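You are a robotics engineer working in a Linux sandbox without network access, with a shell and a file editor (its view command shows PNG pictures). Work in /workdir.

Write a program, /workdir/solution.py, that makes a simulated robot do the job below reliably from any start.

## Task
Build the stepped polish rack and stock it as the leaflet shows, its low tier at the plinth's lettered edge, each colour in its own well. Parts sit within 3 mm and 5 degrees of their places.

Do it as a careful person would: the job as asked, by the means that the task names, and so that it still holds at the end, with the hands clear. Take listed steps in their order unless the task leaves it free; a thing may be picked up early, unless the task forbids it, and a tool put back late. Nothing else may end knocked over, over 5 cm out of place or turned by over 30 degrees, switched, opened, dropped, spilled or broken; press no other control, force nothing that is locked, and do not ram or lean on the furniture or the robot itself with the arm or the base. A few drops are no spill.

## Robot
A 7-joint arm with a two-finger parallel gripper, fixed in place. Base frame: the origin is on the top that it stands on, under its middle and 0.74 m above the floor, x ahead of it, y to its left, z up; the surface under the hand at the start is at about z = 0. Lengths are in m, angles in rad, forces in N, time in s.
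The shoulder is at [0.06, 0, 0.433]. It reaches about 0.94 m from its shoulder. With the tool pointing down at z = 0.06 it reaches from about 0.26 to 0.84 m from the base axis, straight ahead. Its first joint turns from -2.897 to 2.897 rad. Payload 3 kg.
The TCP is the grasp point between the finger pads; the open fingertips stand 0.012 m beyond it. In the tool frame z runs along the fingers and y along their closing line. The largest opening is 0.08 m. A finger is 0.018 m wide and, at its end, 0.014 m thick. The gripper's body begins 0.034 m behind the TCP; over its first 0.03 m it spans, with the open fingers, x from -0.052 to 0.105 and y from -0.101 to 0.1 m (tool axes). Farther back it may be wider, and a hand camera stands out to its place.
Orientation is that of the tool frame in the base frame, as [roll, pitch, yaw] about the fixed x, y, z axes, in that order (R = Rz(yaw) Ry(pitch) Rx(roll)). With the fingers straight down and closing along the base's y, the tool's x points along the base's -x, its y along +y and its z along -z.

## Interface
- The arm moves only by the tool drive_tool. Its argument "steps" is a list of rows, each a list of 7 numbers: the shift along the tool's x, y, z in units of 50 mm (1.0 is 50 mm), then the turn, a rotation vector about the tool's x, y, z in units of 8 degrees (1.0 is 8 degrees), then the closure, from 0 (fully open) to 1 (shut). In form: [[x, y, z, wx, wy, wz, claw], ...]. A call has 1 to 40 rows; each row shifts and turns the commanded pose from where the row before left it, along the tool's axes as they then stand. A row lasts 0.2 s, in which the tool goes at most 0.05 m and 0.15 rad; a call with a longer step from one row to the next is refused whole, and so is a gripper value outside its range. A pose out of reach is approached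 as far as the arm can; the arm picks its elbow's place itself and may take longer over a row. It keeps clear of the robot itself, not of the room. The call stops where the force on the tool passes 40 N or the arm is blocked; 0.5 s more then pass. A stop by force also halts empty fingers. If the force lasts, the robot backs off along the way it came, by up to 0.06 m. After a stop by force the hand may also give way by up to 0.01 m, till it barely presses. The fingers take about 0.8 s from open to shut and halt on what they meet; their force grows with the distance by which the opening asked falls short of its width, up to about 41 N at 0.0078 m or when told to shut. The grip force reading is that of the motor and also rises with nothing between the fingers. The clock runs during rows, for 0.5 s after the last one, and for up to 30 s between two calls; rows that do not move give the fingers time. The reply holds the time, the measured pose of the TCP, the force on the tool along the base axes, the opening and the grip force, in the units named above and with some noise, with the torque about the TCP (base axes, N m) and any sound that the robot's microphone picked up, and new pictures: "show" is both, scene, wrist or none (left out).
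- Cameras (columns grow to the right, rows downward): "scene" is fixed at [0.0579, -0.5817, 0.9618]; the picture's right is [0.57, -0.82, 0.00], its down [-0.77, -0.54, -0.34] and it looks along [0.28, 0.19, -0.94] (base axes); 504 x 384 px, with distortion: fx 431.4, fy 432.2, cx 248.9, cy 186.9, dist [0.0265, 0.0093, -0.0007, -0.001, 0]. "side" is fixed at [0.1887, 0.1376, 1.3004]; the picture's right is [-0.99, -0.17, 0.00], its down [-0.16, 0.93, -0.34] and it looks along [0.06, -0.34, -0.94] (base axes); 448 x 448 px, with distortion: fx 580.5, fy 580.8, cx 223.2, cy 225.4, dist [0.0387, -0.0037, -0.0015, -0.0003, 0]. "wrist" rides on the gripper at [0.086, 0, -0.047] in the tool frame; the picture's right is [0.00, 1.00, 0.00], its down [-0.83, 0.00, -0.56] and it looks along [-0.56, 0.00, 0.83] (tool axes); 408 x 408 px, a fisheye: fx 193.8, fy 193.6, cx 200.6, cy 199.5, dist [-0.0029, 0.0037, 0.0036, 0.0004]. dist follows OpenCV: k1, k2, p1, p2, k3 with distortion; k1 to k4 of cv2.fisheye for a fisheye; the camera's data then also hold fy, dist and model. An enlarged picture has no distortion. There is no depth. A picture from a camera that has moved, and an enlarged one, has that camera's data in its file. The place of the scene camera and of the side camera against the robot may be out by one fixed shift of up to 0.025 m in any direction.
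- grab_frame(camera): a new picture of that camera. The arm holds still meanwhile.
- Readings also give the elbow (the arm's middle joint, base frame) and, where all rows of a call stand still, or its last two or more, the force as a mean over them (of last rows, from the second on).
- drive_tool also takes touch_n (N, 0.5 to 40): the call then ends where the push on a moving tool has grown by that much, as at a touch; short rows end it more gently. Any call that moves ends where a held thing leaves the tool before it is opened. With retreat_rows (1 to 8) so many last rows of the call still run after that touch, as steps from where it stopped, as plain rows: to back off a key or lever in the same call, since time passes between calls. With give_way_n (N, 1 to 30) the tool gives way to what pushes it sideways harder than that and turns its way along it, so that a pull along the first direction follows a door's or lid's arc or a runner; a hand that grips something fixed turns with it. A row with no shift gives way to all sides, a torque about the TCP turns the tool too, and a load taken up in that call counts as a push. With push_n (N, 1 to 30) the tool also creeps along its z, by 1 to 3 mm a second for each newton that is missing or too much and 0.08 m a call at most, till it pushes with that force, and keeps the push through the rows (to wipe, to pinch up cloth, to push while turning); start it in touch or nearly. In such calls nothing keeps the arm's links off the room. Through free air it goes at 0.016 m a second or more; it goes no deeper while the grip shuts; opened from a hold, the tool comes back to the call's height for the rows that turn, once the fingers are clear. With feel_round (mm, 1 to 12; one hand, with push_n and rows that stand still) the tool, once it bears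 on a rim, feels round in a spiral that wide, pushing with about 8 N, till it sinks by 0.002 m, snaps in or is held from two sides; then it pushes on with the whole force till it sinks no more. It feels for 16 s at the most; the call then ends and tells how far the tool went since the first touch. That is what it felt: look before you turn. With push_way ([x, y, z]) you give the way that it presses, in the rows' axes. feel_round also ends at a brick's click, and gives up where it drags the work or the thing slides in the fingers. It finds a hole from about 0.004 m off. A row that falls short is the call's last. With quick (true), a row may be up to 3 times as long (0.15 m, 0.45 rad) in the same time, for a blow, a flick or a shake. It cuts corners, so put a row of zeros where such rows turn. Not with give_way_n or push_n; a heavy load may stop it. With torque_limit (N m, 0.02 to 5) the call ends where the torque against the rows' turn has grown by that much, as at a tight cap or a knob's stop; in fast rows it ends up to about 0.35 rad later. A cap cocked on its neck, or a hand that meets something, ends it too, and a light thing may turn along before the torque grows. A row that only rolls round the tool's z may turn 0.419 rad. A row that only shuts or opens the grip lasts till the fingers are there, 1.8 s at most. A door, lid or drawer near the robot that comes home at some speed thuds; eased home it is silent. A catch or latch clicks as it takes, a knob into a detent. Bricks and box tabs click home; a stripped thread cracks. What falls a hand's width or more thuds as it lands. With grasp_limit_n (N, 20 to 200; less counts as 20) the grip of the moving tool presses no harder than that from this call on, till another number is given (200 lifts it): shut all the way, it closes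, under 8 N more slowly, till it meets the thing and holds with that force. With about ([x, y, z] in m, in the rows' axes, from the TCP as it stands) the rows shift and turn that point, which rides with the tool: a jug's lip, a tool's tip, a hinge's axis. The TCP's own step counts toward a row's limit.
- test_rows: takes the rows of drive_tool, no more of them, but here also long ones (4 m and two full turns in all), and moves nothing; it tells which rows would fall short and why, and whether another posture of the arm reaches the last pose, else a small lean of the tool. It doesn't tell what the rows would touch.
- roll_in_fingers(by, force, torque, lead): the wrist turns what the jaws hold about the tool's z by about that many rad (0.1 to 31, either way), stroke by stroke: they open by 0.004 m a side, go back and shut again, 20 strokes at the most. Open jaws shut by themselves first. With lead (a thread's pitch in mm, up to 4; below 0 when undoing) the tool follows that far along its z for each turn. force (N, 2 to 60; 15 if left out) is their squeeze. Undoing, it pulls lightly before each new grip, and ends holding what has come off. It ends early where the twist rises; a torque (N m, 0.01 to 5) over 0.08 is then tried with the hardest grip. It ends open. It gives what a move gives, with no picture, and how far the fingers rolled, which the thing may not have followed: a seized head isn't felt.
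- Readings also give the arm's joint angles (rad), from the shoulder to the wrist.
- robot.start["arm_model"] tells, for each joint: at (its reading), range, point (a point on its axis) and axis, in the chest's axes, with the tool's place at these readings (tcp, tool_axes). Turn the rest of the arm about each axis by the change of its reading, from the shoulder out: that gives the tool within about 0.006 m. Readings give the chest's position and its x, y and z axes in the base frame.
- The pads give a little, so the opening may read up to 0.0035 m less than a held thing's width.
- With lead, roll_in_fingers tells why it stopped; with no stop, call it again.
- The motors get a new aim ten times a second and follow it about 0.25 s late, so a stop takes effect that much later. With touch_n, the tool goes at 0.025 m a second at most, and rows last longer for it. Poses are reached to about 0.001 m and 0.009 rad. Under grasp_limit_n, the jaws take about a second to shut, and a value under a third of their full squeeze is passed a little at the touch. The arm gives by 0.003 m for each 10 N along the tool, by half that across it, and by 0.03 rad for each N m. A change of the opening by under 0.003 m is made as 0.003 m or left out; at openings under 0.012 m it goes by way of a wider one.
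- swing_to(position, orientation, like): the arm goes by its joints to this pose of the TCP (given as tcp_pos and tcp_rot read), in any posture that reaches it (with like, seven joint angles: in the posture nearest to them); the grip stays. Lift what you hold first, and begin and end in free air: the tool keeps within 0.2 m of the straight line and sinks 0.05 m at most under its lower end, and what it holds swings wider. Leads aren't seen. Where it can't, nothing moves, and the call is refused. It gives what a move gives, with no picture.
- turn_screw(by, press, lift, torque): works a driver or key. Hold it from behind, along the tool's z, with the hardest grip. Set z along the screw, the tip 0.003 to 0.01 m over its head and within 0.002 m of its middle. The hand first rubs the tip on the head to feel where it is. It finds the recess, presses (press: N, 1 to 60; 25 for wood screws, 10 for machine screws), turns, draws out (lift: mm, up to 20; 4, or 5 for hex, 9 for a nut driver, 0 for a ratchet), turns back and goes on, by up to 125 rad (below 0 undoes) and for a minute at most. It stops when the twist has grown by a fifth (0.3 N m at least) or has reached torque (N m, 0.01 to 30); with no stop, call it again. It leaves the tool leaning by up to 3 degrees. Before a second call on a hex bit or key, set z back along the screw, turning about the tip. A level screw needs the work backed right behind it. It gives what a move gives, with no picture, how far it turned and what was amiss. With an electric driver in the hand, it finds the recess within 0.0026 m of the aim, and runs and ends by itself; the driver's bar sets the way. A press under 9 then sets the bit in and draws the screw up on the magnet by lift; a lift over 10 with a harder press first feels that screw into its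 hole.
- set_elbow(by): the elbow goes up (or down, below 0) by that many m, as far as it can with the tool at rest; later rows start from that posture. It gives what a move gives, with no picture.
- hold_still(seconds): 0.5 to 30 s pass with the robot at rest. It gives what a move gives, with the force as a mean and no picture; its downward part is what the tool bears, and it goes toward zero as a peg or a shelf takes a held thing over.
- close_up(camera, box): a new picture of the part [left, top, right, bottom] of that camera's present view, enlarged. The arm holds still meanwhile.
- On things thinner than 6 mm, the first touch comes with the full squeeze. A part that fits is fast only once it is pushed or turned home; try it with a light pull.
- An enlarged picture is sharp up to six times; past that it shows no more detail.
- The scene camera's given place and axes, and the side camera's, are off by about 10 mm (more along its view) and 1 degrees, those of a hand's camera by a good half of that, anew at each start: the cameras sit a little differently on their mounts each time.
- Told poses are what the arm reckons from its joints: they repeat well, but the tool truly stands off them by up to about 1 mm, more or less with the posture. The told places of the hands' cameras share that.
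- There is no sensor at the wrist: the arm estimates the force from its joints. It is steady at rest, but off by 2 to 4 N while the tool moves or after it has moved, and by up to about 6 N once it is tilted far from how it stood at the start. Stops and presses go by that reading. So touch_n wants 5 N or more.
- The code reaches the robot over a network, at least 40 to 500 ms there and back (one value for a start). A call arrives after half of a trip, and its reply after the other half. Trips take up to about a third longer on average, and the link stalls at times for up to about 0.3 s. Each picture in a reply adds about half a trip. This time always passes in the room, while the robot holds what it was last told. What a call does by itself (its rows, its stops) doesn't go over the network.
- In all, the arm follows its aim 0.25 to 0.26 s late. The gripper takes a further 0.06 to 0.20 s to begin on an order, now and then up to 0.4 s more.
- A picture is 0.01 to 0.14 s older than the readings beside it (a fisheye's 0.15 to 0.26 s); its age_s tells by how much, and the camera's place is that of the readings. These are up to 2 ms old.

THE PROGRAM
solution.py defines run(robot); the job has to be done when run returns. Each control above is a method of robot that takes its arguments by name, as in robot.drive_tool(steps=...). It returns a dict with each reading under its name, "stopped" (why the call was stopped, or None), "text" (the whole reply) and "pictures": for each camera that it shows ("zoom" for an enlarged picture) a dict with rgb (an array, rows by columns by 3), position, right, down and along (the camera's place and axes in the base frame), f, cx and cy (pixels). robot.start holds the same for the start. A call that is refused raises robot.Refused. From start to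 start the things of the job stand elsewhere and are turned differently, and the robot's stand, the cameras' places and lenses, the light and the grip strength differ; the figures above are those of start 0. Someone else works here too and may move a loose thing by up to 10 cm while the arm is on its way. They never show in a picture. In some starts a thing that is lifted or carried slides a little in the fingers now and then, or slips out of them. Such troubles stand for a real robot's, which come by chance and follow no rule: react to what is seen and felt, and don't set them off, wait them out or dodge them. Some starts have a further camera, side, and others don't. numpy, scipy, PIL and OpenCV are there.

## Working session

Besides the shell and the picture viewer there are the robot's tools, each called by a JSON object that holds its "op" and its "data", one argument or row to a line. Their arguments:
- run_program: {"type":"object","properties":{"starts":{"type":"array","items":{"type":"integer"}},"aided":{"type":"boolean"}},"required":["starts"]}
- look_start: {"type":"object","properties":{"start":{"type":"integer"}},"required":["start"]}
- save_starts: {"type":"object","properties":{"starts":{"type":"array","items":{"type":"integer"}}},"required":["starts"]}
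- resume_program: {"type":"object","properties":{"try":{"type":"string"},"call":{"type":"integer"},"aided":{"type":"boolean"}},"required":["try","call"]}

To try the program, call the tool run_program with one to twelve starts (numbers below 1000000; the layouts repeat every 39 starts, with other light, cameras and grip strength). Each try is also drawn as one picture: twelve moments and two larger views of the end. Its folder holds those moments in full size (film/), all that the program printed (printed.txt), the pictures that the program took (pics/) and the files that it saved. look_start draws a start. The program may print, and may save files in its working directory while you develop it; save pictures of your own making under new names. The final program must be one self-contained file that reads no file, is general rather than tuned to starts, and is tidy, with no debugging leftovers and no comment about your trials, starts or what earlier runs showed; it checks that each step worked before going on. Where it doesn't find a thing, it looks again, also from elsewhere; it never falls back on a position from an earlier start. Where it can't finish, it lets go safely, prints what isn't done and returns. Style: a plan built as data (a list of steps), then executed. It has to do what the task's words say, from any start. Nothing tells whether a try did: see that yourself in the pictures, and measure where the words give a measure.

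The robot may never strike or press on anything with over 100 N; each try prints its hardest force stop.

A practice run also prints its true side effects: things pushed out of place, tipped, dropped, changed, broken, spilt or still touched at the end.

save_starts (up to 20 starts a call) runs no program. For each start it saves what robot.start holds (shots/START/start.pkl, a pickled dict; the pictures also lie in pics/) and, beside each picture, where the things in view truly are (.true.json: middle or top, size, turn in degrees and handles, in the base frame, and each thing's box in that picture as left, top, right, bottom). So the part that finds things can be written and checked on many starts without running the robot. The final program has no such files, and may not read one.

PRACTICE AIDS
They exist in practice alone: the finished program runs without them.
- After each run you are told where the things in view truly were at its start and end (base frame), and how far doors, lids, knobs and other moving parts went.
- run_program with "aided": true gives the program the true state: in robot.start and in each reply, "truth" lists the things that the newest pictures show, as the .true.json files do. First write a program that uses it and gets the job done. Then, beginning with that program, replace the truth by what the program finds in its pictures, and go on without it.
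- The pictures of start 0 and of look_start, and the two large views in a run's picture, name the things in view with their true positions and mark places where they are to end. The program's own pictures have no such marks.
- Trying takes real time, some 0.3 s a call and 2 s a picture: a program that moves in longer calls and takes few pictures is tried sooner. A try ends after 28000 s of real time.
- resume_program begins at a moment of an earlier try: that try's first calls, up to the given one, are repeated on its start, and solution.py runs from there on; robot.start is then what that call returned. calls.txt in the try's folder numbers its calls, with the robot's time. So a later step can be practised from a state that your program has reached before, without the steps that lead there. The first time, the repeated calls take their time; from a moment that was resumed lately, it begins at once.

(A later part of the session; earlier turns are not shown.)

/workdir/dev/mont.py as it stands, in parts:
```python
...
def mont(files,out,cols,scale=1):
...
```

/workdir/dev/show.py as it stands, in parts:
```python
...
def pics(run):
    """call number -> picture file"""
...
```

```bash
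cd /workdir; cat src/b_shapes.py
```

```text
# ---------------------------------------------------------------- the parts

class Shape:
    """A thing in its own axes: boxes that enclose it, boxes that block the view, the edges it is known by, the ways
    it usually rests, those it may lie flat after a fall, those it may lean on other things, its holder, and the
    form of it that is fitted from close by. After a fall it is sought by its clue, about which it has these settings."""

    def __init__(self, name, solids, screens=None):
        self.name = name
        self.solids = solids
        self.screens = solids if screens is None else screens
        self.samples = np.zeros((0, 17))
        self.patches = []
        self.rests, self.falls, self.leans, self.holder, self.close = [np.eye(4)], [], [], None, self
        self.clue, self.settings = self, [np.eye(4)]
        self.corners = np.array([corner for solid in solids for corner in itertools.product(*solid.T)])
        self.middle = (self.corners.min(0) + self.corners.max(0)) / 2

    def underside(self, pose):
        return carry(pose, self.corners)[:, 2].min()

    def lowered(self, pose, floor=0.0):
        """The pose moved up or down till the shape just touches a floor."""
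        return shift(z=floor - self.underside(pose)) @ pose

    def include(self, other, place):
        """Takes in the edges of another shape that stands at a place."""
        self.samples = np.vstack([self.samples, other.samples + np.r_[place, np.zeros(14)]])

    def patch(self, points, tone, weight):
        """Points that show this tone, or with a weight below zero, that lie beside the thing and don't."""
        self.patches += [(np.array(point, float), tone, weight / len(points)) for point in points]

    def _add(self, points, tangents, outward=0.0, bright=0.0, radius=0.0, weight=1.0, flank=0.0, tinted=0.0, arc=0.0):
        rows = np.zeros((len(points), 17))
        rows[:, 0:3], rows[:, 3:6], rows[:, 6:9], rows[:, 9:12] = points, tangents, outward, bright
        rows[:, 12:16], rows[:, 16] = (radius, weight, flank, tinted), arc
        self.samples = np.vstack([self.samples, rows])

    def line(self, start, end, spacing=2.5 * MM, **kind):
        start, end = np.array(start, float), np.array(end, float)
        count = max(2, round(np.linalg.norm(end - start) / spacing))
        shares = (np.arange(count)[:, None] + 0.5) / count
        self._add(start + shares * (end - start), unit(end - start), **kind)

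    def rectangle(self, x, y, z, brighter=0.0, spacing=2.5 * MM, weight=1.0):
        """A level rectangle that is brighter inside (1), outside (-1) or either (0)."""
        for side, sign in ((0, 1), (1, -1)):
            self.line((x[0], y[side], z), (x[1], y[side], z), spacing, bright=EY * sign * brighter, weight=weight)
            self.line((x[side], y[0], z), (x[side], y[1], z), spacing, bright=EX * sign * brighter, weight=weight)

    def ring(self, centre, radius, count, brighter=0.0, outer=False, **kind):
        """A level circle; of an outer one, only the half towards the eye shows."""
        spokes = circle(1, 0, count)
        self._add(np.array(centre) + radius * spokes, np.cross(EZ, spokes), outer * spokes, -brighter * spokes, **kind)

    def knob(self, centre, direction, radius, count, limit, **kind):
        """The outline of something round that points in a direction; it counts unless the sight runs more than limit that way."""
        self._add([centre] * count, 0.0, direction, radius=radius, flank=limit, arc=np.linspace(-0.7, 0.7, count), **kind)

    def tube(self, start, end, radius, spacing=2.5 * MM, **kind):
        """The two outlines of a cylinder."""
        for flank in (1.0, -1.0):
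            self.line(start, end, spacing, radius=radius, flank=flank, **kind)

    def bevel(self, start, end, face, other, radius, **kind):
        """An eased edge between two faces with these normals."""
        corner = np.array(face, float) + other
        self.line(start - radius * corner, end - radius * corner, outward=unit(corner), radius=radius, **kind)

    def edges(self, eye):
        """Points, tangents, brighter sides, weights and tint flags of the edges as seen from eye."""
        rows = self.samples
        centres, tangents, outward = rows[:, 0:3], rows[:, 3:6], rows[:, 6:9]
        radius, weight, flank, arc = rows[:, 12:13], rows[:, 13], rows[:, 14:15], rows[:, 16:17]
        sight, knob = unit(centres - eye), ~tangents.any(1, keepdims=True)
        crown = unit(np.cross(sight, outward))
        tangents = np.where(knob, crown * np.cos(arc) + np.cross(sight, crown) * np.sin(arc), tangents)
        sideways = unit(np.cross(tangents, sight))
        facing = dot(sideways, outward)[:, None]
        crease = (flank == 0) & (radius > 0) & (np.abs(facing) < math.sqrt(0.5))
        normal = np.where(crease, outward, sideways * np.where(knob | (flank == 0), np.sign(facing), flank))
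        away = dot(sight, outward)[:, None]
        weight = weight * np.where(crease, 0.15, np.where(knob, (away > -0.2) & (away < flank), (radius > 0) | (away <= 0)))[:, 0]
        return centres + radius * normal, tangents, rows[:, 9:12], weight, rows[:, 15] > 0


# The kit's measures. Each part has its origin in the middle of its foot, x along the rack and y towards its back.
PLINTH_X, PLINTH_Y, PLINTH_TOP = 106 * MM, 86 * MM, 19 * MM
SIDE_X, SLOT_X, SLOT_Y, SLOT_DEPTH = 85 * MM, 5.5 * MM, 75.5 * MM, 12 * MM
SIDE_HALF, STEP_RUN, STEP_TOPS = 5 * MM, 50 * MM, (34 * MM, 69 * MM, 104 * MM)
PIN_RADIUS, PIN_HEIGHT = 3 * MM, 12 * MM
TIER_X, TIER_Y, TIER_TOP = 100 * MM, 23.5 * MM, 15 * MM
LEG_X, LEG_Y, LEG_DEPTH = 70 * MM, -16 * MM, 11.5 * MM
WELL_X, WELL_Y, WELL_RADIUS, WELL_DEPTH = 47 * MM, 4 * MM, 14.6 * MM, 11 * MM
BAR_HEIGHT, BAR_RADIUS, BEND = 34.5 * MM, 2.4 * MM, 5 * MM
BOTTLE_RADIUS, CAP_RADIUS, CAP_FOOT, CAP_TOP = 14 * MM, 7.5 * MM, 37 * MM, 68.3 * MM
TRAY_FLOOR = 8 * MM
LEAFLET_HALF, LEAFLET_LENGTH, LEAFLET_SLOPE = 0.21, 0.31, 60 * DEG
ROLLS = [turn(EX * roll * DEG) for roll in range(0, 360, 15)]


def slab(x, y, z):
    return box((-x, x), (-y, y), z)


def circle(radius, z, count):
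    return np.array([radius * heading(2 * math.pi * k / count) + z * EZ for k in range(count)])


def brass_clue(along, beyond):
    """Bits of brass at these places along x, with none beside them or at the places beyond."""
    shape = Shape("clue", [slab(max(along), MM, (-MM, MM))])
    shape.patch([x * EX for x in along], "glint", 1.0)
    shape.patch([(x, y, 0) for x in along for y in (-0.011, 0.011)], "glint", -0.6)
    shape.patch([x * EX for x in beyond], "glint", -0.3)
    shape.leans = [turn(EY * slope * DEG) for slope in range(0, 78, 6)]
    return shape


def plinth_shape():
    shape = Shape("plinth", [slab(PLINTH_X, PLINTH_Y, (0, PLINTH_TOP))])
    shape.rectangle((-PLINTH_X, PLINTH_X), (-PLINTH_Y, PLINTH_Y), PLINTH_TOP, weight=0.5)
    for x in (-SIDE_X, SIDE_X):
        shape.rectangle((x - SLOT_X, x + SLOT_X), (-SLOT_Y, SLOT_Y), PLINTH_TOP, brighter=-1)
    return shape


def pin_foot(step):
    return np.array([0, (step - 1) * STEP_RUN, STEP_TOPS[step]])


def side_shape():
    back, eased = 1.5 * STEP_RUN, 0.7 * MM
    boards = [box((-SIDE_HALF, SIDE_HALF), ((k - 1.5) * STEP_RUN, back), (0, top)) for k, top in enumerate(STEP_TOPS)]
    pins = [slab(PIN_RADIUS, PIN_RADIUS, (0, PIN_HEIGHT)) + pin_foot(k) for k in range(3)]
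    shape = Shape("side", boards + pins, boards)
    corners = [(-back, 0.012, -EY)]
    for k, top in enumerate(STEP_TOPS):
        corners += [((k - 1.5) * STEP_RUN, top, EZ), ((k - 0.5) * STEP_RUN, top, -EY if k < 2 else EY)]
        shape.tube(pin_foot(k) + EZ * MM, pin_foot(k) + EZ * 10 * MM, PIN_RADIUS, spacing=1.5 * MM, tinted=1)
        nose = np.array([0, (k - 1.5) * STEP_RUN, top])
        shape.bevel(nose - 4 * MM * EX, nose + 4 * MM * EX, EZ, -EY, eased, spacing=1.5 * MM)
    corners.append((back, 0.004, EY))
    for (y0, z0, face), (y1, z1, _) in zip(corners, corners[1:]):
        for sign in (1, -1):
            start, end = np.array([[sign * SIDE_HALF, y0, z0], [sign * SIDE_HALF, y1, z1]])
            trim = 2 * MM * unit(end - start)
            shape.bevel(start + trim, end - trim, sign * EX, face, eased)
    for sign in (1, -1):
        start, end = np.array([[sign * SIDE_HALF, y, 0] for y in (0.002 - back, back - 0.002)])
        shape.bevel(start, end, sign * EX, -EZ, eased, spacing=4 * MM, weight=0.6)
    crest = np.array([0, back, STEP_TOPS[2]])
    shape.bevel(crest - 4 * MM * EX, crest + 4 * MM * EX, EZ, EY, eased, spacing=1.5 * MM)
    shape.patch([pin_foot(k) + y * EY for k in range(3) for y in (-0.017, 0.017)], "wood", 0.4)
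    shape.patch([(0, y, 0.01) for y in (-0.068, -0.05, 0.05, 0.068)], "wood", 0.3)
    shape.patch([(x, y, 0.01) for x in (-0.014, 0.014) for y in (-0.085, -0.06, 0.085)], "wood", -0.4)
    shape.falls = [shape.lowered(turn(EY * angle * DEG)) for angle in (90, -90)]
    rise = pin_foot(2) - pin_foot(1)
    pin_row = level(*pin_foot(1) + PIN_HEIGHT / 2 * EZ, math.pi / 2) @ turn(-EY * math.atan2(rise[2], rise[1]))
    shape.clue = brass_clue(np.array([-1, 0, 1]) * np.linalg.norm(rise), (-0.045, -0.018, 0.018, 0.045))
    shape.settings = [turn(EZ * end) @ roll @ inverse(pin_row) for end in (0, math.pi) for roll in ROLLS]
    shape.holder = Shape("jaws", [slab(0.01, 0.05, (0, 0.015))])
    return shape


def tier_shape():
    shape = Shape("tier", [slab(TIER_X, TIER_Y, (0, TIER_TOP))])
    shape.rectangle((-TIER_X, TIER_X), (-TIER_Y, TIER_Y), TIER_TOP, brighter=1)
    for sign in (1, -1):
        shape.ring((sign * SIDE_X, 0, TIER_TOP), 3.5 * MM, 16, brighter=-1)
        shape.ring((sign * LEG_X, LEG_Y, TIER_TOP), 2.9 * MM, 16, brighter=-1)
    for x in (-WELL_X, 0, WELL_X):
        shape.ring((x, WELL_Y, TIER_TOP), WELL_RADIUS, 32, brighter=-1)
    shape.rectangle((-TIER_X, TIER_X), (-TIER_Y, TIER_Y), 0, spacing=4 * MM, weight=0.3)
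    for x in (-SIDE_X, SIDE_X):
        shape.ring((x, 0, 0), 3.5 * MM, 16, brighter=-1, weight=0.3)
    shape.falls = [shape.lowered(turn(EX * angle * DEG)) for angle in (180, 90, -90)]
    shape.leans = [turn(EY * slope * DEG) @ roll for slope in range(0, 55, 9) for roll in ROLLS[::2]]
    shape.settings = [np.eye(4), turn(EZ * math.pi)]
    return shape


def rail_shape(tubes=1.0):
    """Seen along its plane a rail is told by its ends alone, so from close by its tubes weigh little."""
    bar = slab(LEG_X + BAR_RADIUS, BAR_RADIUS, (BAR_HEIGHT - BAR_RADIUS, BAR_HEIGHT + BAR_RADIUS))
    legs = [slab(BAR_RADIUS, BAR_RADIUS, (0, BAR_HEIGHT)) + x * EX for x in (-LEG_X, LEG_X)]
    core = 0.9 * BAR_RADIUS
    cores = [slab(LEG_X - BEND, core, (BAR_HEIGHT - core, BAR_HEIGHT + core))]
    cores += [slab(core, core, (3 * MM, BAR_HEIGHT - BEND)) + x * EX for x in (-LEG_X, LEG_X)]
    shape = Shape("rail", [bar] + legs, cores)
    shape.tube((7 * MM - LEG_X, 0, BAR_HEIGHT), (LEG_X - 7 * MM, 0, BAR_HEIGHT), BAR_RADIUS, tinted=1, weight=tubes)
    for x in (-LEG_X, LEG_X):
        shape.tube((x, 0, 12 * MM), (x, 0, 28 * MM), BAR_RADIUS, spacing=1.5 * MM, tinted=1, weight=tubes)
        shape.tube((x, 0, 2 * MM), (x, 0, 12 * MM), BAR_RADIUS, spacing=1.5 * MM, tinted=1, weight=0.7 * tubes)
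        shape.knob((x, 0, MM), -EZ, BAR_RADIUS, 8, 1.1, tinted=1)
        for angle in np.arange(5, 90, 20) * DEG:
            spoke = np.array([np.sign(x) * math.cos(angle), 0, math.sin(angle)])
            shape.knob((x - np.sign(x) * BEND, 0, BAR_HEIGHT - BEND) + BEND * spoke, spoke, BAR_RADIUS, 5, 0.2, tinted=1, weight=1.5)
    along = np.linspace(4 * MM - LEG_X, LEG_X - 4 * MM, 12)
    shape.patch([(x, 0, BAR_HEIGHT) for x in along], "brass", 1.0)
    shape.patch([(x, y, BAR_HEIGHT) for x in along[1::2] for y in (-0.009, 0.009)], "brass", -1.0)
    for reach, weight in ((-2 * MM, 0.2), (7 * MM, -0.2)):
        shape.patch([(sign * (LEG_X + reach), 0, BAR_HEIGHT) for sign in (1, -1)], "brass", weight)
    shape.falls = [shape.lowered(turn(EX * 90 * DEG))]
    shape.clue = brass_clue(np.linspace(2 * MM - LEG_X, LEG_X - 2 * MM, 16), (-LEG_X - 0.008, LEG_X + 0.008))
    shape.settings = [roll @ shift(z=-BAR_HEIGHT) for roll in ROLLS]
    shape.holder = Shape("bushings", [slab(0.008, 0.008, (0, 0.011)) + x * EX for x in (-LEG_X, LEG_X)])
    return shape


def bottle_shape():
    def boxes(x, y, shoulder):
        return [slab(x * BOTTLE_RADIUS, y * BOTTLE_RADIUS, (0, shoulder)), slab(x * CAP_RADIUS, y * CAP_RADIUS, (CAP_FOOT, CAP_TOP))]

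    cores = [core for x, y in ((0.72, 0.72), (0.94, 0.4), (0.4, 0.94)) for core in boxes(x, y, 0.032)]
    shape = Shape("bottle", boxes(0.95, 0.95, CAP_FOOT), cores)
    shape.tube((0, 0, 4 * MM), (0, 0, 30 * MM), BOTTLE_RADIUS + 0.1 * MM, spacing=1.5 * MM)
    shape.tube((0, 0, CAP_FOOT + 2 * MM), (0, 0, CAP_TOP - 2 * MM), CAP_RADIUS, spacing=1.5 * MM)
    shape.ring((0, 0, CAP_TOP), 6 * MM, 24)
    shape.ring((0, 0, CAP_FOOT), CAP_RADIUS, 32, outer=True)
    shape.ring((0, 0, 34.7 * MM), 12.5 * MM, 32, outer=True, weight=0.5)
    shape.ring((0, 0, 1.6 * MM), BOTTLE_RADIUS, 40, outer=True)
    shape.patch(np.vstack([circle(0.010, 0.01, 6), circle(0.010, 0.03, 6)]), "polish", 1.0)
    shape.patch(np.vstack([circle(0.022, 0.01, 8), circle(0.022, 0.03, 8)]), "polish", -1.0)
    shape.patch(np.vstack([circle(0.005, 0.05, 4), circle(0.005, 0.058, 4)]), "white", 0.25)
    shape.corners = np.vstack([circle(BOTTLE_RADIUS, 0, 24), circle(BOTTLE_RADIUS, 0.031, 24), circle(CAP_RADIUS, CAP_TOP, 24)])
    shape.rests.append(shape.lowered(turn(EX * 90 * DEG)))
    shape.leans = [turn(EX * roll * DEG) for roll in range(0, 181, 18)]
    return shape


def leaflet_shape():
    half, length = LEAFLET_HALF, LEAFLET_LENGTH
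    shape = Shape("leaflet", [box((-half, half), (0, length), (-0.01, 0))])
    shape.line((-half, 0, 0), (half, 0, 0), 4 * MM, bright=EY)
    for sign in (1, -1):
        shape.line((sign * half, 0, 0), (sign * half, 0.6 * length, 0), 6 * MM, bright=-sign * EX)
    across = np.linspace(0.008 - half, half - 0.008, 8)
    shape.patch([(x, y, 0) for x in across for y in (0.008, 0.12)], "white", 0.4)
    shape.patch([(x, -0.016, 0) for x in across] + [(x, 0.01, 0) for x in across[[0, -1]] * 1.12], "white", -0.4)
    shape.corners = shape.corners * (1, 1, 0)
    shape.rests = [turn(EX * LEAFLET_SLOPE)]
    return shape


PLINTH, SIDE, TIER, RAIL, BOTTLE = plinth_shape(), side_shape(), tier_shape(), rail_shape(), bottle_shape()
LEAFLET, RAIL.close = leaflet_shape(), rail_shape(0.1)
```

```bash
cd /workdir; cat src/e_arm.py
```

```text
# ---------------------------------------------------------------- the arm's geometry

SHOULDER = np.array([0.06, 0.0, 0.433])
UPPER_ARM = np.array([0.0825, 0.0, 0.316])
FOREARM = np.array([-0.0825, 0.0, 0.384])
WRIST_TO_TCP = np.array([-0.088, 0.0, 0.207])
JOINT_RANGE = np.array([[-2.862, 2.862], [-1.728, 1.728], [-2.862, 2.862], [0.105, 3.037],
                        [-2.862, 2.862], [-0.576, 3.124], [-3.648, 2.077]])
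HEADROOM, HEADROOM_FROM = 0.68, 0.34

# Balls that cover the links: the joint they follow, their place from the shoulder, elbow or wrist, their radius.
LINK_BALLS = [(1, 0, 0.055, 0, 0.07), (1, 0, -0.055, 0, 0.07), (1, 0, 0, 0.1, 0.07), (2, 0, 0, 0.19, 0.065),
              (2, 0.04, 0.02, 0.26, 0.07), (3, 0, 0.05, 0, 0.065), (3, 0, -0.05, 0, 0.065), (3, -0.06, 0, 0.07, 0.07),
              (3, -0.0825, 0, 0.14, 0.06), (4, 0, 0.05, -0.17, 0.055), (4, 0, 0.08, -0.09, 0.045), (4, 0, 0.065, 0, 0.06),
              (5, 0, -0.01, 0, 0.056), (5, -0.088, 0, -0.03, 0.055), (5, -0.088, 0, 0.03, 0.052), (5, -0.088, 0, 0.075, 0.047),
              (6, -0.045, -0.045, 0.082, 0.034)]

# The robot keeps the balls of its wrist and of its hand out of those round its base.
WRIST_BALLS = slice(9, None)
HAND_BALLS = np.array([[0, y, -0.084, 0.035] for y in (-0.076, 0, 0.076)] + [[0.09, 0, -0.055, 0.01]])
BASE_BALLS = np.array([[0.05, 0, 0.11, 0.107], [0.069, 0, 0.205, 0.088], [0.06, 0, 0.28, 0.066], [0.06, 0, 0.385, 0.105],
                       [0.06, 0, 0.433, 0.12], [-0.02, 0, 0.14, 0.1]])


def spin(axis, angles):
    """Rotation matrices about y (1) or z (2) for an array of angles."""
    a, b = (2, 0) if axis == 1 else (0, 1)
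    out = np.zeros(np.shape(angles) + (3, 3))
    out[..., axis, axis] = 1
    out[..., a, a] = out[..., b, b] = np.cos(angles)
    out[..., b, a] = np.sin(angles)
    out[..., a, b] = -out[..., b, a]
    return out


def forward(joints):
    """For rows of joint angles: the tool's poses and the link balls (x, y, z, radius)."""
    joints = np.atleast_2d(joints)
    axes = list(itertools.accumulate((spin(2 - k % 2, joints[:, k]) for k in range(7)), np.matmul))
    elbow = SHOULDER + axes[2] @ UPPER_ARM
    wrist = elbow + axes[3] @ FOREARM
    origins = [SHOULDER] * 3 + [elbow, wrist, wrist, wrist + axes[5] @ (WRIST_TO_TCP * EX)]
    balls = np.zeros((len(joints), len(LINK_BALLS), 4))
    for k, (joint, *place, radius) in enumerate(LINK_BALLS):
        balls[:, k, :3], balls[:, k, 3] = origins[joint] + axes[joint] @ place, radius
    poses = np.tile(np.eye(4), (len(joints), 1, 1))
    poses[:, :3, :3], poses[:, :3, 3] = axes[6], wrist + axes[5] @ WRIST_TO_TCP
    return poses, balls


def postures(pose):
    """All the joint angles, finely sampled, that put the tool at the pose."""
    q7 = np.arange(*JOINT_RANGE[6], 0.008)
    hand = pose[:3, :3] @ spin(2, -q7)
    span = pose[:3, 3] - hand @ WRIST_TO_TCP - SHOULDER
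    upper, lower = np.linalg.norm(UPPER_ARM), np.linalg.norm(FOREARM)
    crook = math.atan2(UPPER_ARM[0], UPPER_ARM[2]) - math.atan2(FOREARM[0], FOREARM[2])
    found = []
    with np.errstate(invalid="ignore"):
        q4 = crook + np.arccos((dot(span, span) - upper ** 2 - lower ** 2) / (2 * upper * lower))
        in_forearm = spin(1, -q4) @ UPPER_ARM + FOREARM
        in_hand = np.einsum("nij,ni->nj", hand, span)
        opening = np.arccos(in_forearm[:, 2] / np.hypot(in_hand[:, 0], in_hand[:, 2]))
        for sign in (1, -1):
            q6 = wrap(sign * opening - np.arctan2(in_hand[:, 0], in_hand[:, 2]))
            rolled = np.einsum("nij,nj->ni", spin(1, q6), in_hand) * np.sign(in_forearm[:, :1])
            q5 = np.arctan2(-rolled[:, 1], rolled[:, 0])
            arm = hand @ spin(1, -q6) @ spin(2, -q5) @ spin(1, -q4)
            for flip in (1, -1):
                found.append(np.c_[np.arctan2(flip * arm[:, 1, 2], flip * arm[:, 0, 2]), flip * np.arccos(arm[:, 2, 2]),
                                   np.arctan2(flip * arm[:, 2, 1], -flip * arm[:, 2, 0]), q4, q5, q6, q7])
    found = np.vstack(found)
    return found[((found > JOINT_RANGE[:, 0] + 0.02) & (found < JOINT_RANGE[:, 1] - 0.02)).all(1)]


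def strain(joints):
    """How awkward postures are: twisted upper arm or forearm, joints near their stops."""
    room = np.minimum(joints - JOINT_RANGE[:, 0], JOINT_RANGE[:, 1] - joints)
    near_stops = np.maximum(0, 1 - room / np.array([0.4, 0.4, 0.4, 0.12, 0.4, 0.4, 0.3])) ** 2
    swivel = np.sin(joints[..., 1]) * np.sin(joints[..., 2])
    return 3 * near_stops.sum(-1) + 0.5 * joints[..., 2] ** 2 + 4 * swivel ** 2 + 0.15 * joints[..., 4] ** 2


def follow(joints, poses):
    """The postures that the arm passes through, from joints on, as its tool follows the poses; or None
    if it cannot, or only by whirling a joint."""
    passed = [joints]
    for pose in poses:
        length, angle = gap(forward(joints)[0][0], pose)
        for _ in range(10):
            tools = forward(joints + 1e-5 * np.eye(8, 7, -1))[0]
            miss = offset(tools[0], pose)
            if np.abs(miss).max() < 0.001:
                break
            steps = inverse(tools[0]) @ tools[1:] * 1e5
            rates = np.c_[steps[:, :3, 3], steps[:, 2, 1], steps[:, 0, 2], steps[:, 1, 0]]
            for _ in range(2):
                wanted = joints + rates @ np.linalg.solve(rates.T @ rates + 1e-5 * np.eye(6), miss)
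                rates[(wanted < JOINT_RANGE[:, 0]) | (wanted > JOINT_RANGE[:, 1])] = 0
            joints = np.clip(wanted, *JOINT_RANGE.T)
        else:
            return None
        if np.abs(joints - passed[-1]).max() > 0.02 + 11 * length + 3 * angle:
            return None
        passed.append(joints)
    return np.array(passed)


def between(start, end, length=0.03, angle=0.15):
    """Poses at even steps along the straight way from start (left out) to end."""
    six = offset(start, end)
    count = max(1, math.ceil(np.linalg.norm(six[:3]) / length), math.ceil(np.linalg.norm(six[3:]) / angle))
    return [start @ nudge(six * (k + 1) / count) for k in range(count)]


def aim(place, azimuth, pitch=0.0, roll=0.0):
    """The tool pointing down with its camera towards azimuth; pitch above zero lifts the camera's side."""
    return level(*place, azimuth) @ turn(EX * math.pi) @ turn(EY * pitch) @ turn(EX * roll)


# ---------------------------------------------------------------- clearance

class Solids:
    """Boxes, each with its own pose."""

    def __init__(self, groups):
        frames = [pose @ shift(*b.mean(0)) for pose, boxes in groups for b in boxes]
        self.frames = np.array(frames).reshape(-1, 4, 4)
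        self.halves = np.array([(b[1] - b[0]) / 2 for _, boxes in groups for b in boxes]).reshape(-1, 3)

    def underside(self, pose):
        frames = pose @ self.frames
        return (frames[:, 2, 3] - dot(np.abs(frames[:, 2, :3]), self.halves)).min()

    def gap_to_balls(self, balls):
        """For each row of balls, the least gap to any box."""
        local = np.einsum("mij,nkmi->nkmj", self.frames[:, :3, :3], balls[:, :, None, :3] - self.frames[:, :3, 3])
        beyond = np.abs(local) - self.halves
        gaps = np.linalg.norm(np.maximum(beyond, 0), axis=3) + np.minimum(beyond.max(3), 0)
        return (gaps - balls[:, :, None, 3]).min((1, 2), initial=1.0)

    def gap_to(self, others, pose, ample=0.05):
        """The least gap, by separating axes and at most ample, to other boxes carried by pose."""
        theirs = pose @ others.frames
        apart = theirs[None, :, :3, 3] - self.frames[:, None, :3, 3]
        beyond = np.abs(np.einsum("mij,mni->mnj", self.frames[:, :3, :3], apart)) - self.halves[:, None]
        mine, other = np.nonzero(beyond.max(2) - np.linalg.norm(others.halves, axis=1) < ample)
        a, b = self.frames[mine, :3, :3].transpose(0, 2, 1), theirs[other, :3, :3].transpose(0, 2, 1)
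        axes = unit(np.concatenate([a, b, np.cross(a[:, :, None], b[:, None]).reshape(-1, 9, 3)], 1))
        extent = (np.abs(axes @ a.transpose(0, 2, 1)) @ self.halves[mine, :, None]
                  + np.abs(axes @ b.transpose(0, 2, 1)) @ others.halves[other, :, None])[..., 0]
        gaps = np.where(dot(axes, axes) > 0.5, np.abs(dot(axes, apart[mine, other, None])) - extent, -1.0)
        return gaps.max(1).min(initial=ample)


PALM = [box((-0.022, 0.022), (-0.088, 0.088), (-0.064, -0.034)), box((-0.024, 0.024), (-0.096, 0.096), (-0.064, -0.0365)),
        box((-0.026, 0.026), (-0.102, 0.102), (-0.064, -0.041)), box((-0.033, 0.033), (-0.104, 0.104), (-0.1, -0.058)), box((-0.053, 0), (-0.02, 0.02), (-0.1, -0.043)),
        box((0.072, 0.096), (-0.014, 0.014), (-0.06, -0.04)), box((0.08, 0.106), (-0.014, 0.014), (-0.075, -0.054)),
        box((0.02, 0.09), (-0.009, 0.009), (-0.11, -0.06))]
STAND = [box((-0.2, 0.148), (-0.132, 0.217), (0.068, 0.101)), box((-0.13, 0.1), (-0.11, 0.15), (0, 0.07)),
         box((-0.195, -0.105), (0.115, 0.205), (0.1, 1.5))]
BALK_SIZE = np.array([0.012, 0.012, 0.02, 0.12, 0.12, 0.4])
COMPASS = circle(1, 0, 24)[:, :2]


def fingers(opening):
    return [box((-half, half), (sign * opening / 2, sign * (opening / 2 + thick)), along) for sign in (1, -1)
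            for half, thick, along in ((0.008, 0.0142, (-0.006, 0.011)), (0.01, 0.02, (-0.018, -0.006)), (0.011, 0.027, (-0.034, -0.018)))]


def hand(opening, *loads):
    """The hand's solids in the tool's axes, with those of loads: pairs of a pose in these axes and boxes."""
    return Solids([(np.eye(4), PALM + fingers(opening)), *loads])


def fingertips(opening):
    return np.array(list(itertools.product((-0.009, 0.009), (-opening / 2 - 0.014, opening / 2 + 0.014), [0.012])))


PALM_CORNERS = Shape("palm", PALM).corners


class Room:
    """What the arm must keep clear of: things, its stand, the top, all that lies far from the known ground,
    and whatever hangs overhead along the wall behind the leaflet. Balks are tool poses that did not work out."""

    def __init__(self, bodies, ground, balks):
        self.balks = balks
        self.things = Solids([(np.eye(4), STAND)] + [(b.pose, b.shape.solids) for b in bodies])
        self.bounds = np.maximum((np.array(ground)[:, :2] @ COMPASS.T).max(0) + 0.21, COMPASS @ SHOULDER[:2] + 0.25)
        self.eaves = COMPASS, COMPASS @ SHOULDER[:2] + HEADROOM_FROM
        for leaflet in (b for b in bodies if b.shape is LEAFLET):
            back = unit(leaflet.pose[:2, 1])[None]
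            self.eaves = back, back @ leaflet.pose[:2, 3] - 0.1

    def hand_gap(self, solids, pose):
        corners = carry(pose, PALM_CORNERS)
        return min(self.things.gap_to(solids, pose), corners[:, 2].min() - TRAY_FLOOR,
                   (self.bounds - corners[:, :2] @ COMPASS.T).min())

    def arm_gaps(self, joints):
        """For rows of joint angles, the least gap of the links to anything."""
        poses, balls = forward(joints)
        centres, radii = balls[..., :3], balls[..., 3]
        overhead = np.maximum(HEADROOM - centres[..., 2], (self.eaves[1] - centres[..., :2] @ self.eaves[0].T).min(2)) - radii
        around = (self.bounds - centres[..., :2] @ COMPASS.T).min(2) - radii
        outer = np.hstack([balls[:, WRIST_BALLS], np.tile(HAND_BALLS, (len(poses), 1, 1))])
        outer[:, -len(HAND_BALLS):, :3] = HAND_BALLS[:, :3] @ poses[:, :3, :3].transpose(0, 2, 1) + poses[:, None, :3, 3]
        to_base = np.linalg.norm(outer[:, :, None, :3] - BASE_BALLS[:, :3], axis=3) - outer[..., 3:] - BASE_BALLS[:, 3]
        return np.minimum.reduce([self.things.gap_to_balls(balls), to_base.min((1, 2)),
                                  np.minimum.reduce([overhead, around, centres[..., 2] - radii - TRAY_FLOOR]).min(1)])

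    def gap_along(self, joints, solids):
        return min(self.arm_gaps(joints).min(), *(self.hand_gap(solids, pose) for pose in forward(joints)[0]))

    def posture(self, route, near=None):
        """The cost of the best posture from which the tool can follow a route, and the joints at the route's end."""
        def effort(joints):
            return strain(joints) + (0 if near is None else 0.08 * np.abs(joints - near).sum(-1))

        balked = 4 * sum(any(np.abs(offset(pose, balk) / BALK_SIZE).max() < 1 for pose in route) for balk in self.balks)
        options = postures(route[0])
        options = options[np.argsort(effort(options))][:360:6]
        best = math.inf, None
        if len(options):
            costs = effort(options) + crowding(self.arm_gaps(options))
            poses = [pose for start, end in zip(route, route[1:]) for pose in between(start, end)]
            for index in np.argsort(costs)[:3]:
                passed = follow(options[index], poses) if costs[index] < best[0] - 0.5 else None
                cost = math.inf if passed is None else effort(passed).max() + crowding(self.arm_gaps(passed).min())
                if cost < best[0]:
                    best = float(cost), passed[-1]
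        return best[0] + balked, best[1]


def crowding(gap, ample=0.02):
    """The cost of passing something with this gap."""
    return np.where(gap < MM, math.inf, 4 * np.maximum(0, 1 - gap / ample) ** 3)
```

```bash
cd /workdir; for r in 011_start0 014_start0 020_start24 020_start45 020_start9; do echo "== $r"; grep -B4 -A4 "slipped" runs/$r/log.txt | grep -v "^   fit" | cut -c1-250; done
```

```text
== 011_start0
  take #17 t=71 side  [392.47 -45.3   66.19] w 10 tool z [-0. -0. -1.] at [ 0. 34. 88.] cost 1.1 0.8 [-0.25  0.14  0.01  2.89 -0.02  0.12  1.39]
   took w 9.7 F 41.8
   #30 drive_tool t=116 F=[0.5, -0.6, -1.2] w=0.0 stopped in row 5: the held thing left the tool; the commanded pose is now the measured one []
PRINT left side: the part slipped out of the fingers
STEP left side #31 t=118
  take #40 t=129 side  [392.38 -54.46  66.04] w 10 tool z [-0. -0. -1.] at [ 0. 34. 88.] cost 0.9 0.8 [-0.26  0.14 -0.    2.88  0.    0.12  1.35]
   took w 9.7 F 41.5
== 014_start0
  take #28 t=405 rail  [ 416.75 -581.66   26.53] w 5 tool z [ 0. -0. -1.] at [ 0.  0. 42.] cost 0.3 0.2 [-1.01  0.88 -0.01  1.61  0.02  0.65 -2.62]
   took w 4.0 F 40.5
   #41 drive_tool t=422 F=[-0.6, -0.7, 0.3] w=0.0 stopped in row 1: the held thing left the tool; the commanded pose is now the measured one []
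PRINT rail of the middle tier: the part slipped out of the fingers
STEP rail of the middle tier #42 t=424
   #43 swing ended off by [ 0.1   0.   -0.1  -0.    0.01  0.   -0.01]
   #46 swing ended off by [-0.2   0.    0.2   0.    0.01 -0.   -0.01]
   #52 swing ended off by [ 0.15 -0.   -0.15  0.   -0.   -0.    0.  ]
== 020_start24
   took w 3.5 F 43.9
   #513 swing_to REFUSED it found no way there; nothing moved from [-0.798, 0.262, 0.063, 2.623, -0.065, 0.258, -2.244] to [-1.467, 0.017, 0.375, 2.779, -2.175, -0.328, -2.737]
   #514 swing ended off by [ 0.26  0.1  -0.11 -0.08  0.81  0.29  0.23]
   #514 swing_to t=688 F=[0.6, -1.1, -0.1] w=0.0 the held thing left the tool; the commanded pose is now the measured one at [0.3843, -0.2908, 0.1723] ['heard: thud']
PRINT rail of the low tier: the part slipped out of the fingers
STEP rail of the low tier #515 t=690
   review rail  [ 0.12  0.24 -0.29] 0.84 456
== 020_start45
   review tier  [-0.05  1.43  0.19] 0.97 373
   took w 9.8 F 35.9
   #58 swing_to t=155 F=[1.3, 0.3, 0.4] w=0.0 the held thing left the tool; the commanded pose is now the measured one at [0.3359, -0.0613, 0.3014] ['heard: thud']
PRINT right side: the part slipped out of the fingers
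STEP right side #59 t=157
   rack share 0.75
== 020_start9
   review bottle black [-0.27  0.47  0.08] 0.65 136
   #214 drive_tool t=339 F=[-0.7, 0.1, 0.5] w=0.0 stopped in row 4: the held thing left the tool; the commanded pose is now the me at [0.4164, -0.4661, 0.07] []
PRINT rail of the middle tier: the part slipped out of the fingers
STEP rail of the middle tier #215 t=340
   review rail  [ 0.3  -0.19 -0.52] 0.86 424
```

```bash
cd /workdir; cat > dev/slid.py <<'E'
import glob,re,sys,numpy as np
for f in sorted(glob.glob('runs/0*/log.txt')):
    if len(sys.argv)>1 and not any(a in f for a in sys.argv[1:]): continue
    out=[];kind=None;first=False;n=0
    for l in open(f):
        m=re.match(r'  take #\d+ t=\d+ (\w+)',l)
        if m: kind=m.group(1)
        if l.startswith('   took'): first=True;n+=1; out.append(kind[0])
        if 'INJECT' in l: out[-1]+='(inj)'
        elif 'slipped' in l and out: out[-1]+='!!'
        m=re.match(r'   grip slid \[(.*?)\]',l)
        if m and first:
            first=False; v=np.array(m.group(1).split(),float)
            if np.linalg.norm(v[:3])>2.2 or abs(v[4])>50: out[-1]+='[%.0f,%.0f,%.0f]'%(v[0],v[2],v[4]*.0573)
    if out: print(f.split('/')[1],' '.join(out))
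E
python3 dev/slid.py; grep -n "class Body" -A45 src/c_vision.py
```

```text
011_start0 s!! s s t t[1,-2,-0] t t r
014_start0 r r!!
015_start0 r[1,-4,-0] r[2,0,-1] b b[-2,1,2] b b b[-3,2,1] b[-1,2,5] b[-3,2,2] b[-2,2,1] b
016_start10 s s t t t r[2,-2,0] r[2,-11,-6] r b b b b b b b b b
016_start29 s[2,-2,-1] s t t t r[2,-2,-0] r[3,-2,-1] r r[7,-9,-3] b b b b b[-1,-1,4] b b b b b
020_start1 s s s s s s s s
020_start21 s s t t[0,-3,-0] t r r r[-0,-3,0] b b b b b b b b b
020_start24 s s[2,-2,-1] t t t r[1,-4,0] r r r r!! r
020_start3 s s t t t[0,-1,-4] t[0,-7,-0] r r r b b b b b b b[-0,-17,0] b b
020_start45 s[5,-13,-1] s!!
020_start9 s[1,-2,-2] s[3,-3,-4] t t t r!! r r[2,-2,0] b b b[-2,2,1] b b b b b b[1,-2,0] b
022_start1 s s(inj)!! s t t(inj)!!
022_start14 s[2,-6,-2] s(inj)!! s t(inj)!! t
022_start17 s s t t(inj)!!
022_start24 s s(inj)!! s t(inj)!!
022_start35 s(inj)!!
022_start6 s s(inj)!!
104:class Body:
105-    shape: Shape
106-    pose: np.ndarray
107-    colour: str = ""
108-    support: float = 0.0
109-    evidence: float = 0.0
110-    views: tuple = ()
111-    astray: bool = False
112-
113-    @property
114-    def place(self):
115-        return carry(self.pose, self.shape.middle)
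116-
117-    @property
118-    def merit(self):
119-        """The support, marked down if it rests on little evidence."""
120-        return self.support * self.evidence / (self.evidence + 40)
121-
122-    @property
123-    def lean(self):
124-        return math.acos(np.clip(self.pose[2, 2], -1, 1))
125-
126-    @property
127-    def holders(self):
128-        """The holder on its tray that a loose part of this kind stands in, if it is upright."""
129-        return [Body(self.shape.holder, self.pose)] if self.shape.holder and self.pose[2, 2] > 0.99 and not self.astray else []
130-
131-
132-@dataclass(eq=False)
133-class Freedom:
134-    """Bodies that move as one about a frame, and how far (six deviations in its axes) they may."""
135-    bodies: list
136-    frame: np.ndarray
137-    spread: np.ndarray
138-    moved: np.ndarray = field(default_factory=lambda: np.zeros(6))
139-
140-
141-def trace(view, body, scene, reach):
142-    """Looks for the body's edges within reach (m) of where they should be in the view."""
143-    eye = view.pose[:3, 3]
144-    points, tangents, bright, weight, tinted = body.shape.edges(carry(inverse(body.pose), eye))
145-    points, tangents, bright = carry(body.pose, points), tangents @ body.pose[:3, :3].T, bright @ body.pose[:3, :3].T
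146-    sight = unit(points - eye)
147-    keep = view.sees(points, scene) & (np.abs(dot(sight, tangents)) < 0.985) & (weight > 0)
148-    if keep.sum() < 3:
149-        return None
```

View /workdir/runs/022_start35/film.png

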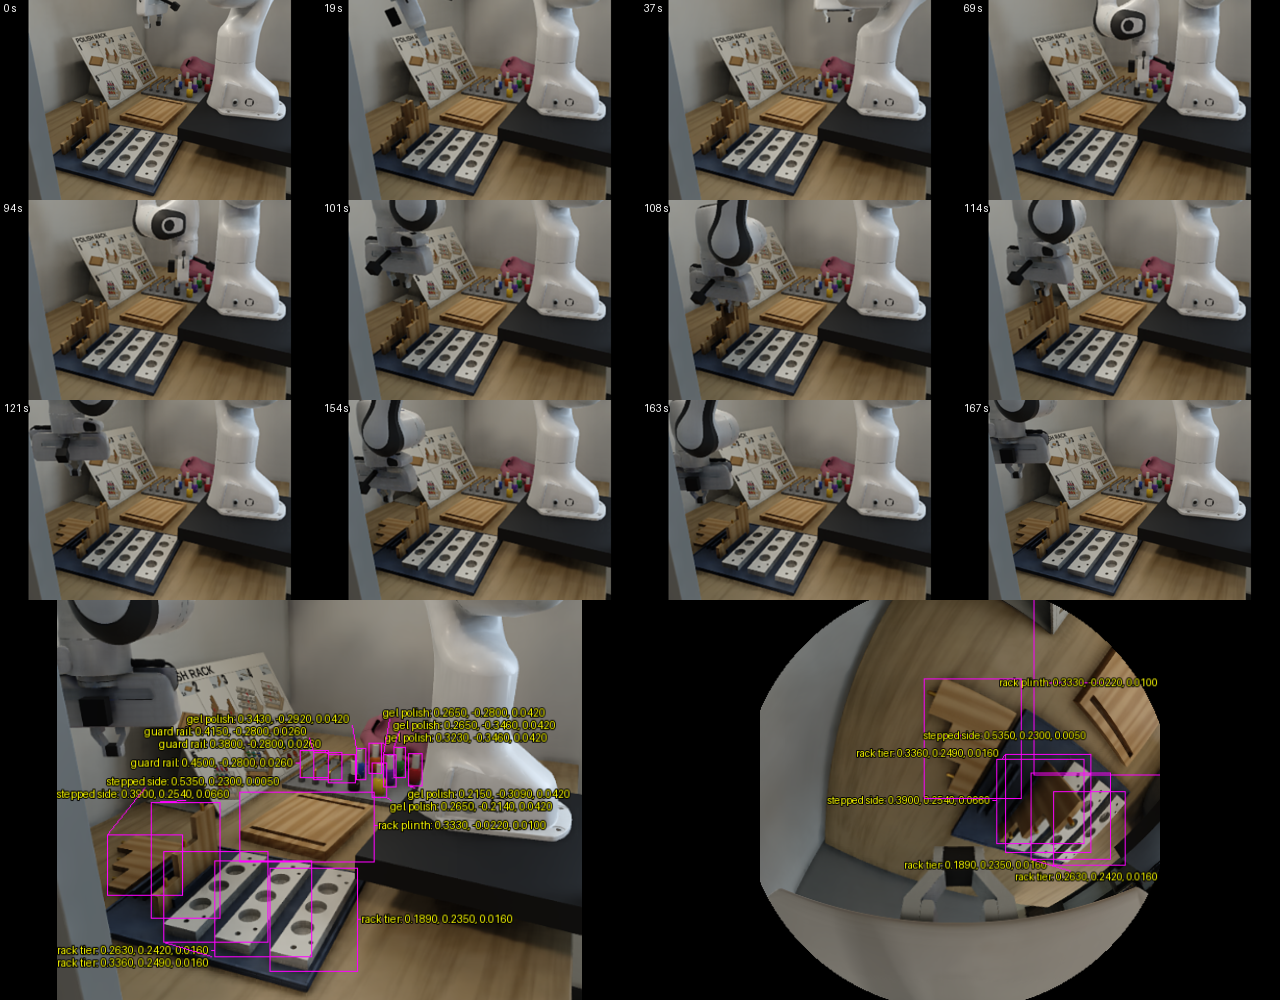

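```bash
cd /workdir; cat dev/show.py dev/st.py dev/t16.py dev/t45.py; ls runs/022_start17 runs/022_start17/film
```

```text
"""show.py run callnumber[:which] ... : overlay of the last fit that ended with that call"""
from lab import *
import pickle
SH={s.name:s for s in (PLINTH,SIDE,TIER,RAIL,BOTTLE,LEAFLET,SIDE.holder,RAIL.holder)}
def bodies(l): return [Body(SH[n],p.copy(),c) for n,c,p in l]
_cache={}
def pics(run):
    """call number -> picture file"""
    if run not in _cache:
        fs=[f for f in sorted(glob.glob(f'/workdir/runs/{run}/pics/*.png'),key=lambda f:int(f.split('/')[-1].split('_')[0])) if not f.split('/')[-1].startswith('000_')]
        calls=[l.split() for l in open(f'/workdir/runs/{run}/calls.txt')]
        ns=[int(c[0]) for c in calls if c[3] in('grab_frame','close_up')]
        ns=ns[len(ns)-len(fs):]; first=int(os.environ.get('FIRST',0))
        _cache[run]={n-first:f for n,f in zip(ns,fs)}
    return _cache[run]
def restore(run,F):
    V=[]
    for n,pose,tool,hnd,mp in F['views']:
        v=View(loadpic(pics(run)[n]),.08,Body(None,mp.copy())); v.sag=inverse(v.told)@pose@inverse(mp); v.screens=hnd; v.n=n; V.append(v)
    return V
def fits(run): return pickle.load(open(f'/workdir/runs/{run}/fits.pkl','rb'))
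if __name__=='__main__':
    run=sys.argv[1]; ims=[]
    for a in sys.argv[3:]:
        if a[0]=='p':
            ims.append(cv2.resize(cv2.imread(pics(run)[int(a[1:])]),None,fx=2,fy=2,interpolation=cv2.INTER_CUBIC)); continue
        n,_,who=a.partition(':')
        F=[f for f in fits(run) if f['views'][-1][0]==int(n) and f['who'].startswith(who)][-1]
        B=bodies(F['after']); 
        for v in restore(run,F)[-int(os.environ.get("LAST",4)):]: ims.append(draw(v,B,bodies(F['scene'])))
    mont(ims,'/workdir/view/a.png',int(sys.argv[2]),min(1,1650/816/int(sys.argv[2])))
from lab import *
import pickle,wrap as W,_sol
class Stub:
    Refused=Exception
    start=dict(tcp_pos=[.4,0,.3],tcp_rot=[3.14,0,3.14],gripper_width=.08,stopped=None,**{'joint angles':[0,0,0,2.5,0,.6,0]})
def state(run,n): return W.restore(_sol,Stub(),f'/workdir/runs/{run}/state_{n:04d}.pkl')
from t11 import *
def why(room,joints,solids=None):
    poses,balls=forward(joints); c,r=balls[...,:3],balls[...,3]
    overhead=np.maximum(HEADROOM-c[...,2],(room.eaves[1]-c[...,:2]@room.eaves[0].T).min(2))-r
    around=(room.bounds-c[...,:2]@COMPASS.T).min(2)-r
    th=np.array([room.things.gap_to_balls(balls[:,k:k+1])[0] for k in range(balls.shape[1])])
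    print('q',joints,'tcp',poses[0][:3,3],'all %.0f'%(room.arm_gaps(joints)[0]*1e3),'over %.0f(%d) around %.0f(%d) things %.0f(%d)'%(overhead.min()*1e3,overhead.argmin(),around.min()*1e3,around.argmin(),th.min()*1e3,th.argmin()), 'hand %.0f'%(room.hand_gap(solids,poses[0])*1e3) if solids else '')
if __name__=='__main__':
    B=bench_for(0); room=B.room()
    for q in ([-.3,-.3,0,2.25,0,1.19,0],[-.3,-.3,0,2.5,0,.94,0],[-.3,-.5,0,2.6,0,1.04,0],[-.3,-.2,0,2.55,0,.79,0],[-.3,-.35,0,2.65,0,.84,0]): why(room,np.array(q))
    for s in (1,6,10):
        B=bench_for(s); print(s,[ (b.shape.name,np.round(b.place[:2]*1000),round(yaw_of(b.pose)/DEG)) for b in B.bodies if b.shape in(PLINTH,LEAFLET,TIER)])
"""t45.py RUN STATE [nviews] : rummage offline with the views of the search that began at a state"""
from show import *
import st,_sol,time
def case(run,n,k=3):
    job=st.state(run,n); B=job.bench
    F=[f for f in fits(run) if f['views'][-1][0]>n and len([v for v in f['views'] if v[0]>n])>=k and f['who'] in('rummage','refitted','fit_rack','seated')][0]
    V=restore(run,F); sort=[s for s in B.missing()][0]
    return B,V,sort,B.last_seen[sort]*(1,1,.5)
if __name__=='__main__':
    ims=[]
    for a in sys.argv[1:]:
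        run,n=a.split(':'); B,V,sort,place=case(run,int(n))
        t=time.time(); G=B.rummage(V,place,.13,sort); print(a,sort[0].name,sort[1],[v.n for v in V],place*1000,'%.0fs'%(time.time()-t),len(G))
        for g in G[:5]: print('   ',g.place*1000,g.pose[2,:3],'%.2f %.0f'%(g.support,g.evidence),g.rank,'%.2f'%g.score)
        ims+=[draw(v,G[:1],B.bodies+G[:1]) for v in V[:3]]
    mont(ims,'/workdir/view/a.png',3,.67)
runs/022_start17:
calls.pkl
calls.txt
film
film.png
fits.pkl
log.txt
pics
printed.txt
program.py
solution.py
state_0000.pkl
state_0050.pkl
state_0077.pkl
state_0110.pkl
state_0133.pkl
state_0150.pkl
state_0159.pkl

runs/022_start17/film:
00_0s.png
01_37s.png
02_83s.png
03_126s.png
04_140s.png
05_156s.png
06_174s.png
07_194s.png
08_216s.png
09_258s.png
10_319s.png
11_347s.png
```

```bash
cd /workdir; cat > dev/t46.py <<'E'
from show import *
ims=[]
for a in sys.argv[1:]:
    run,n=a.split(':'); P=pics(run); ks=sorted(k for k in P if k<=int(n))[-4:]
    ims+=[cv2.resize(cv2.imread(P[k]),(408,408)) for k in ks]
mont(ims,'/workdir/view/a.png',4,1)
E
rm -f view/a.png; OMP_NUM_THREADS=1 python3 dev/t46.py 022_start17:150 022_start1:164 022_start14:201 022_start6:80
```

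```text
(no output)
```

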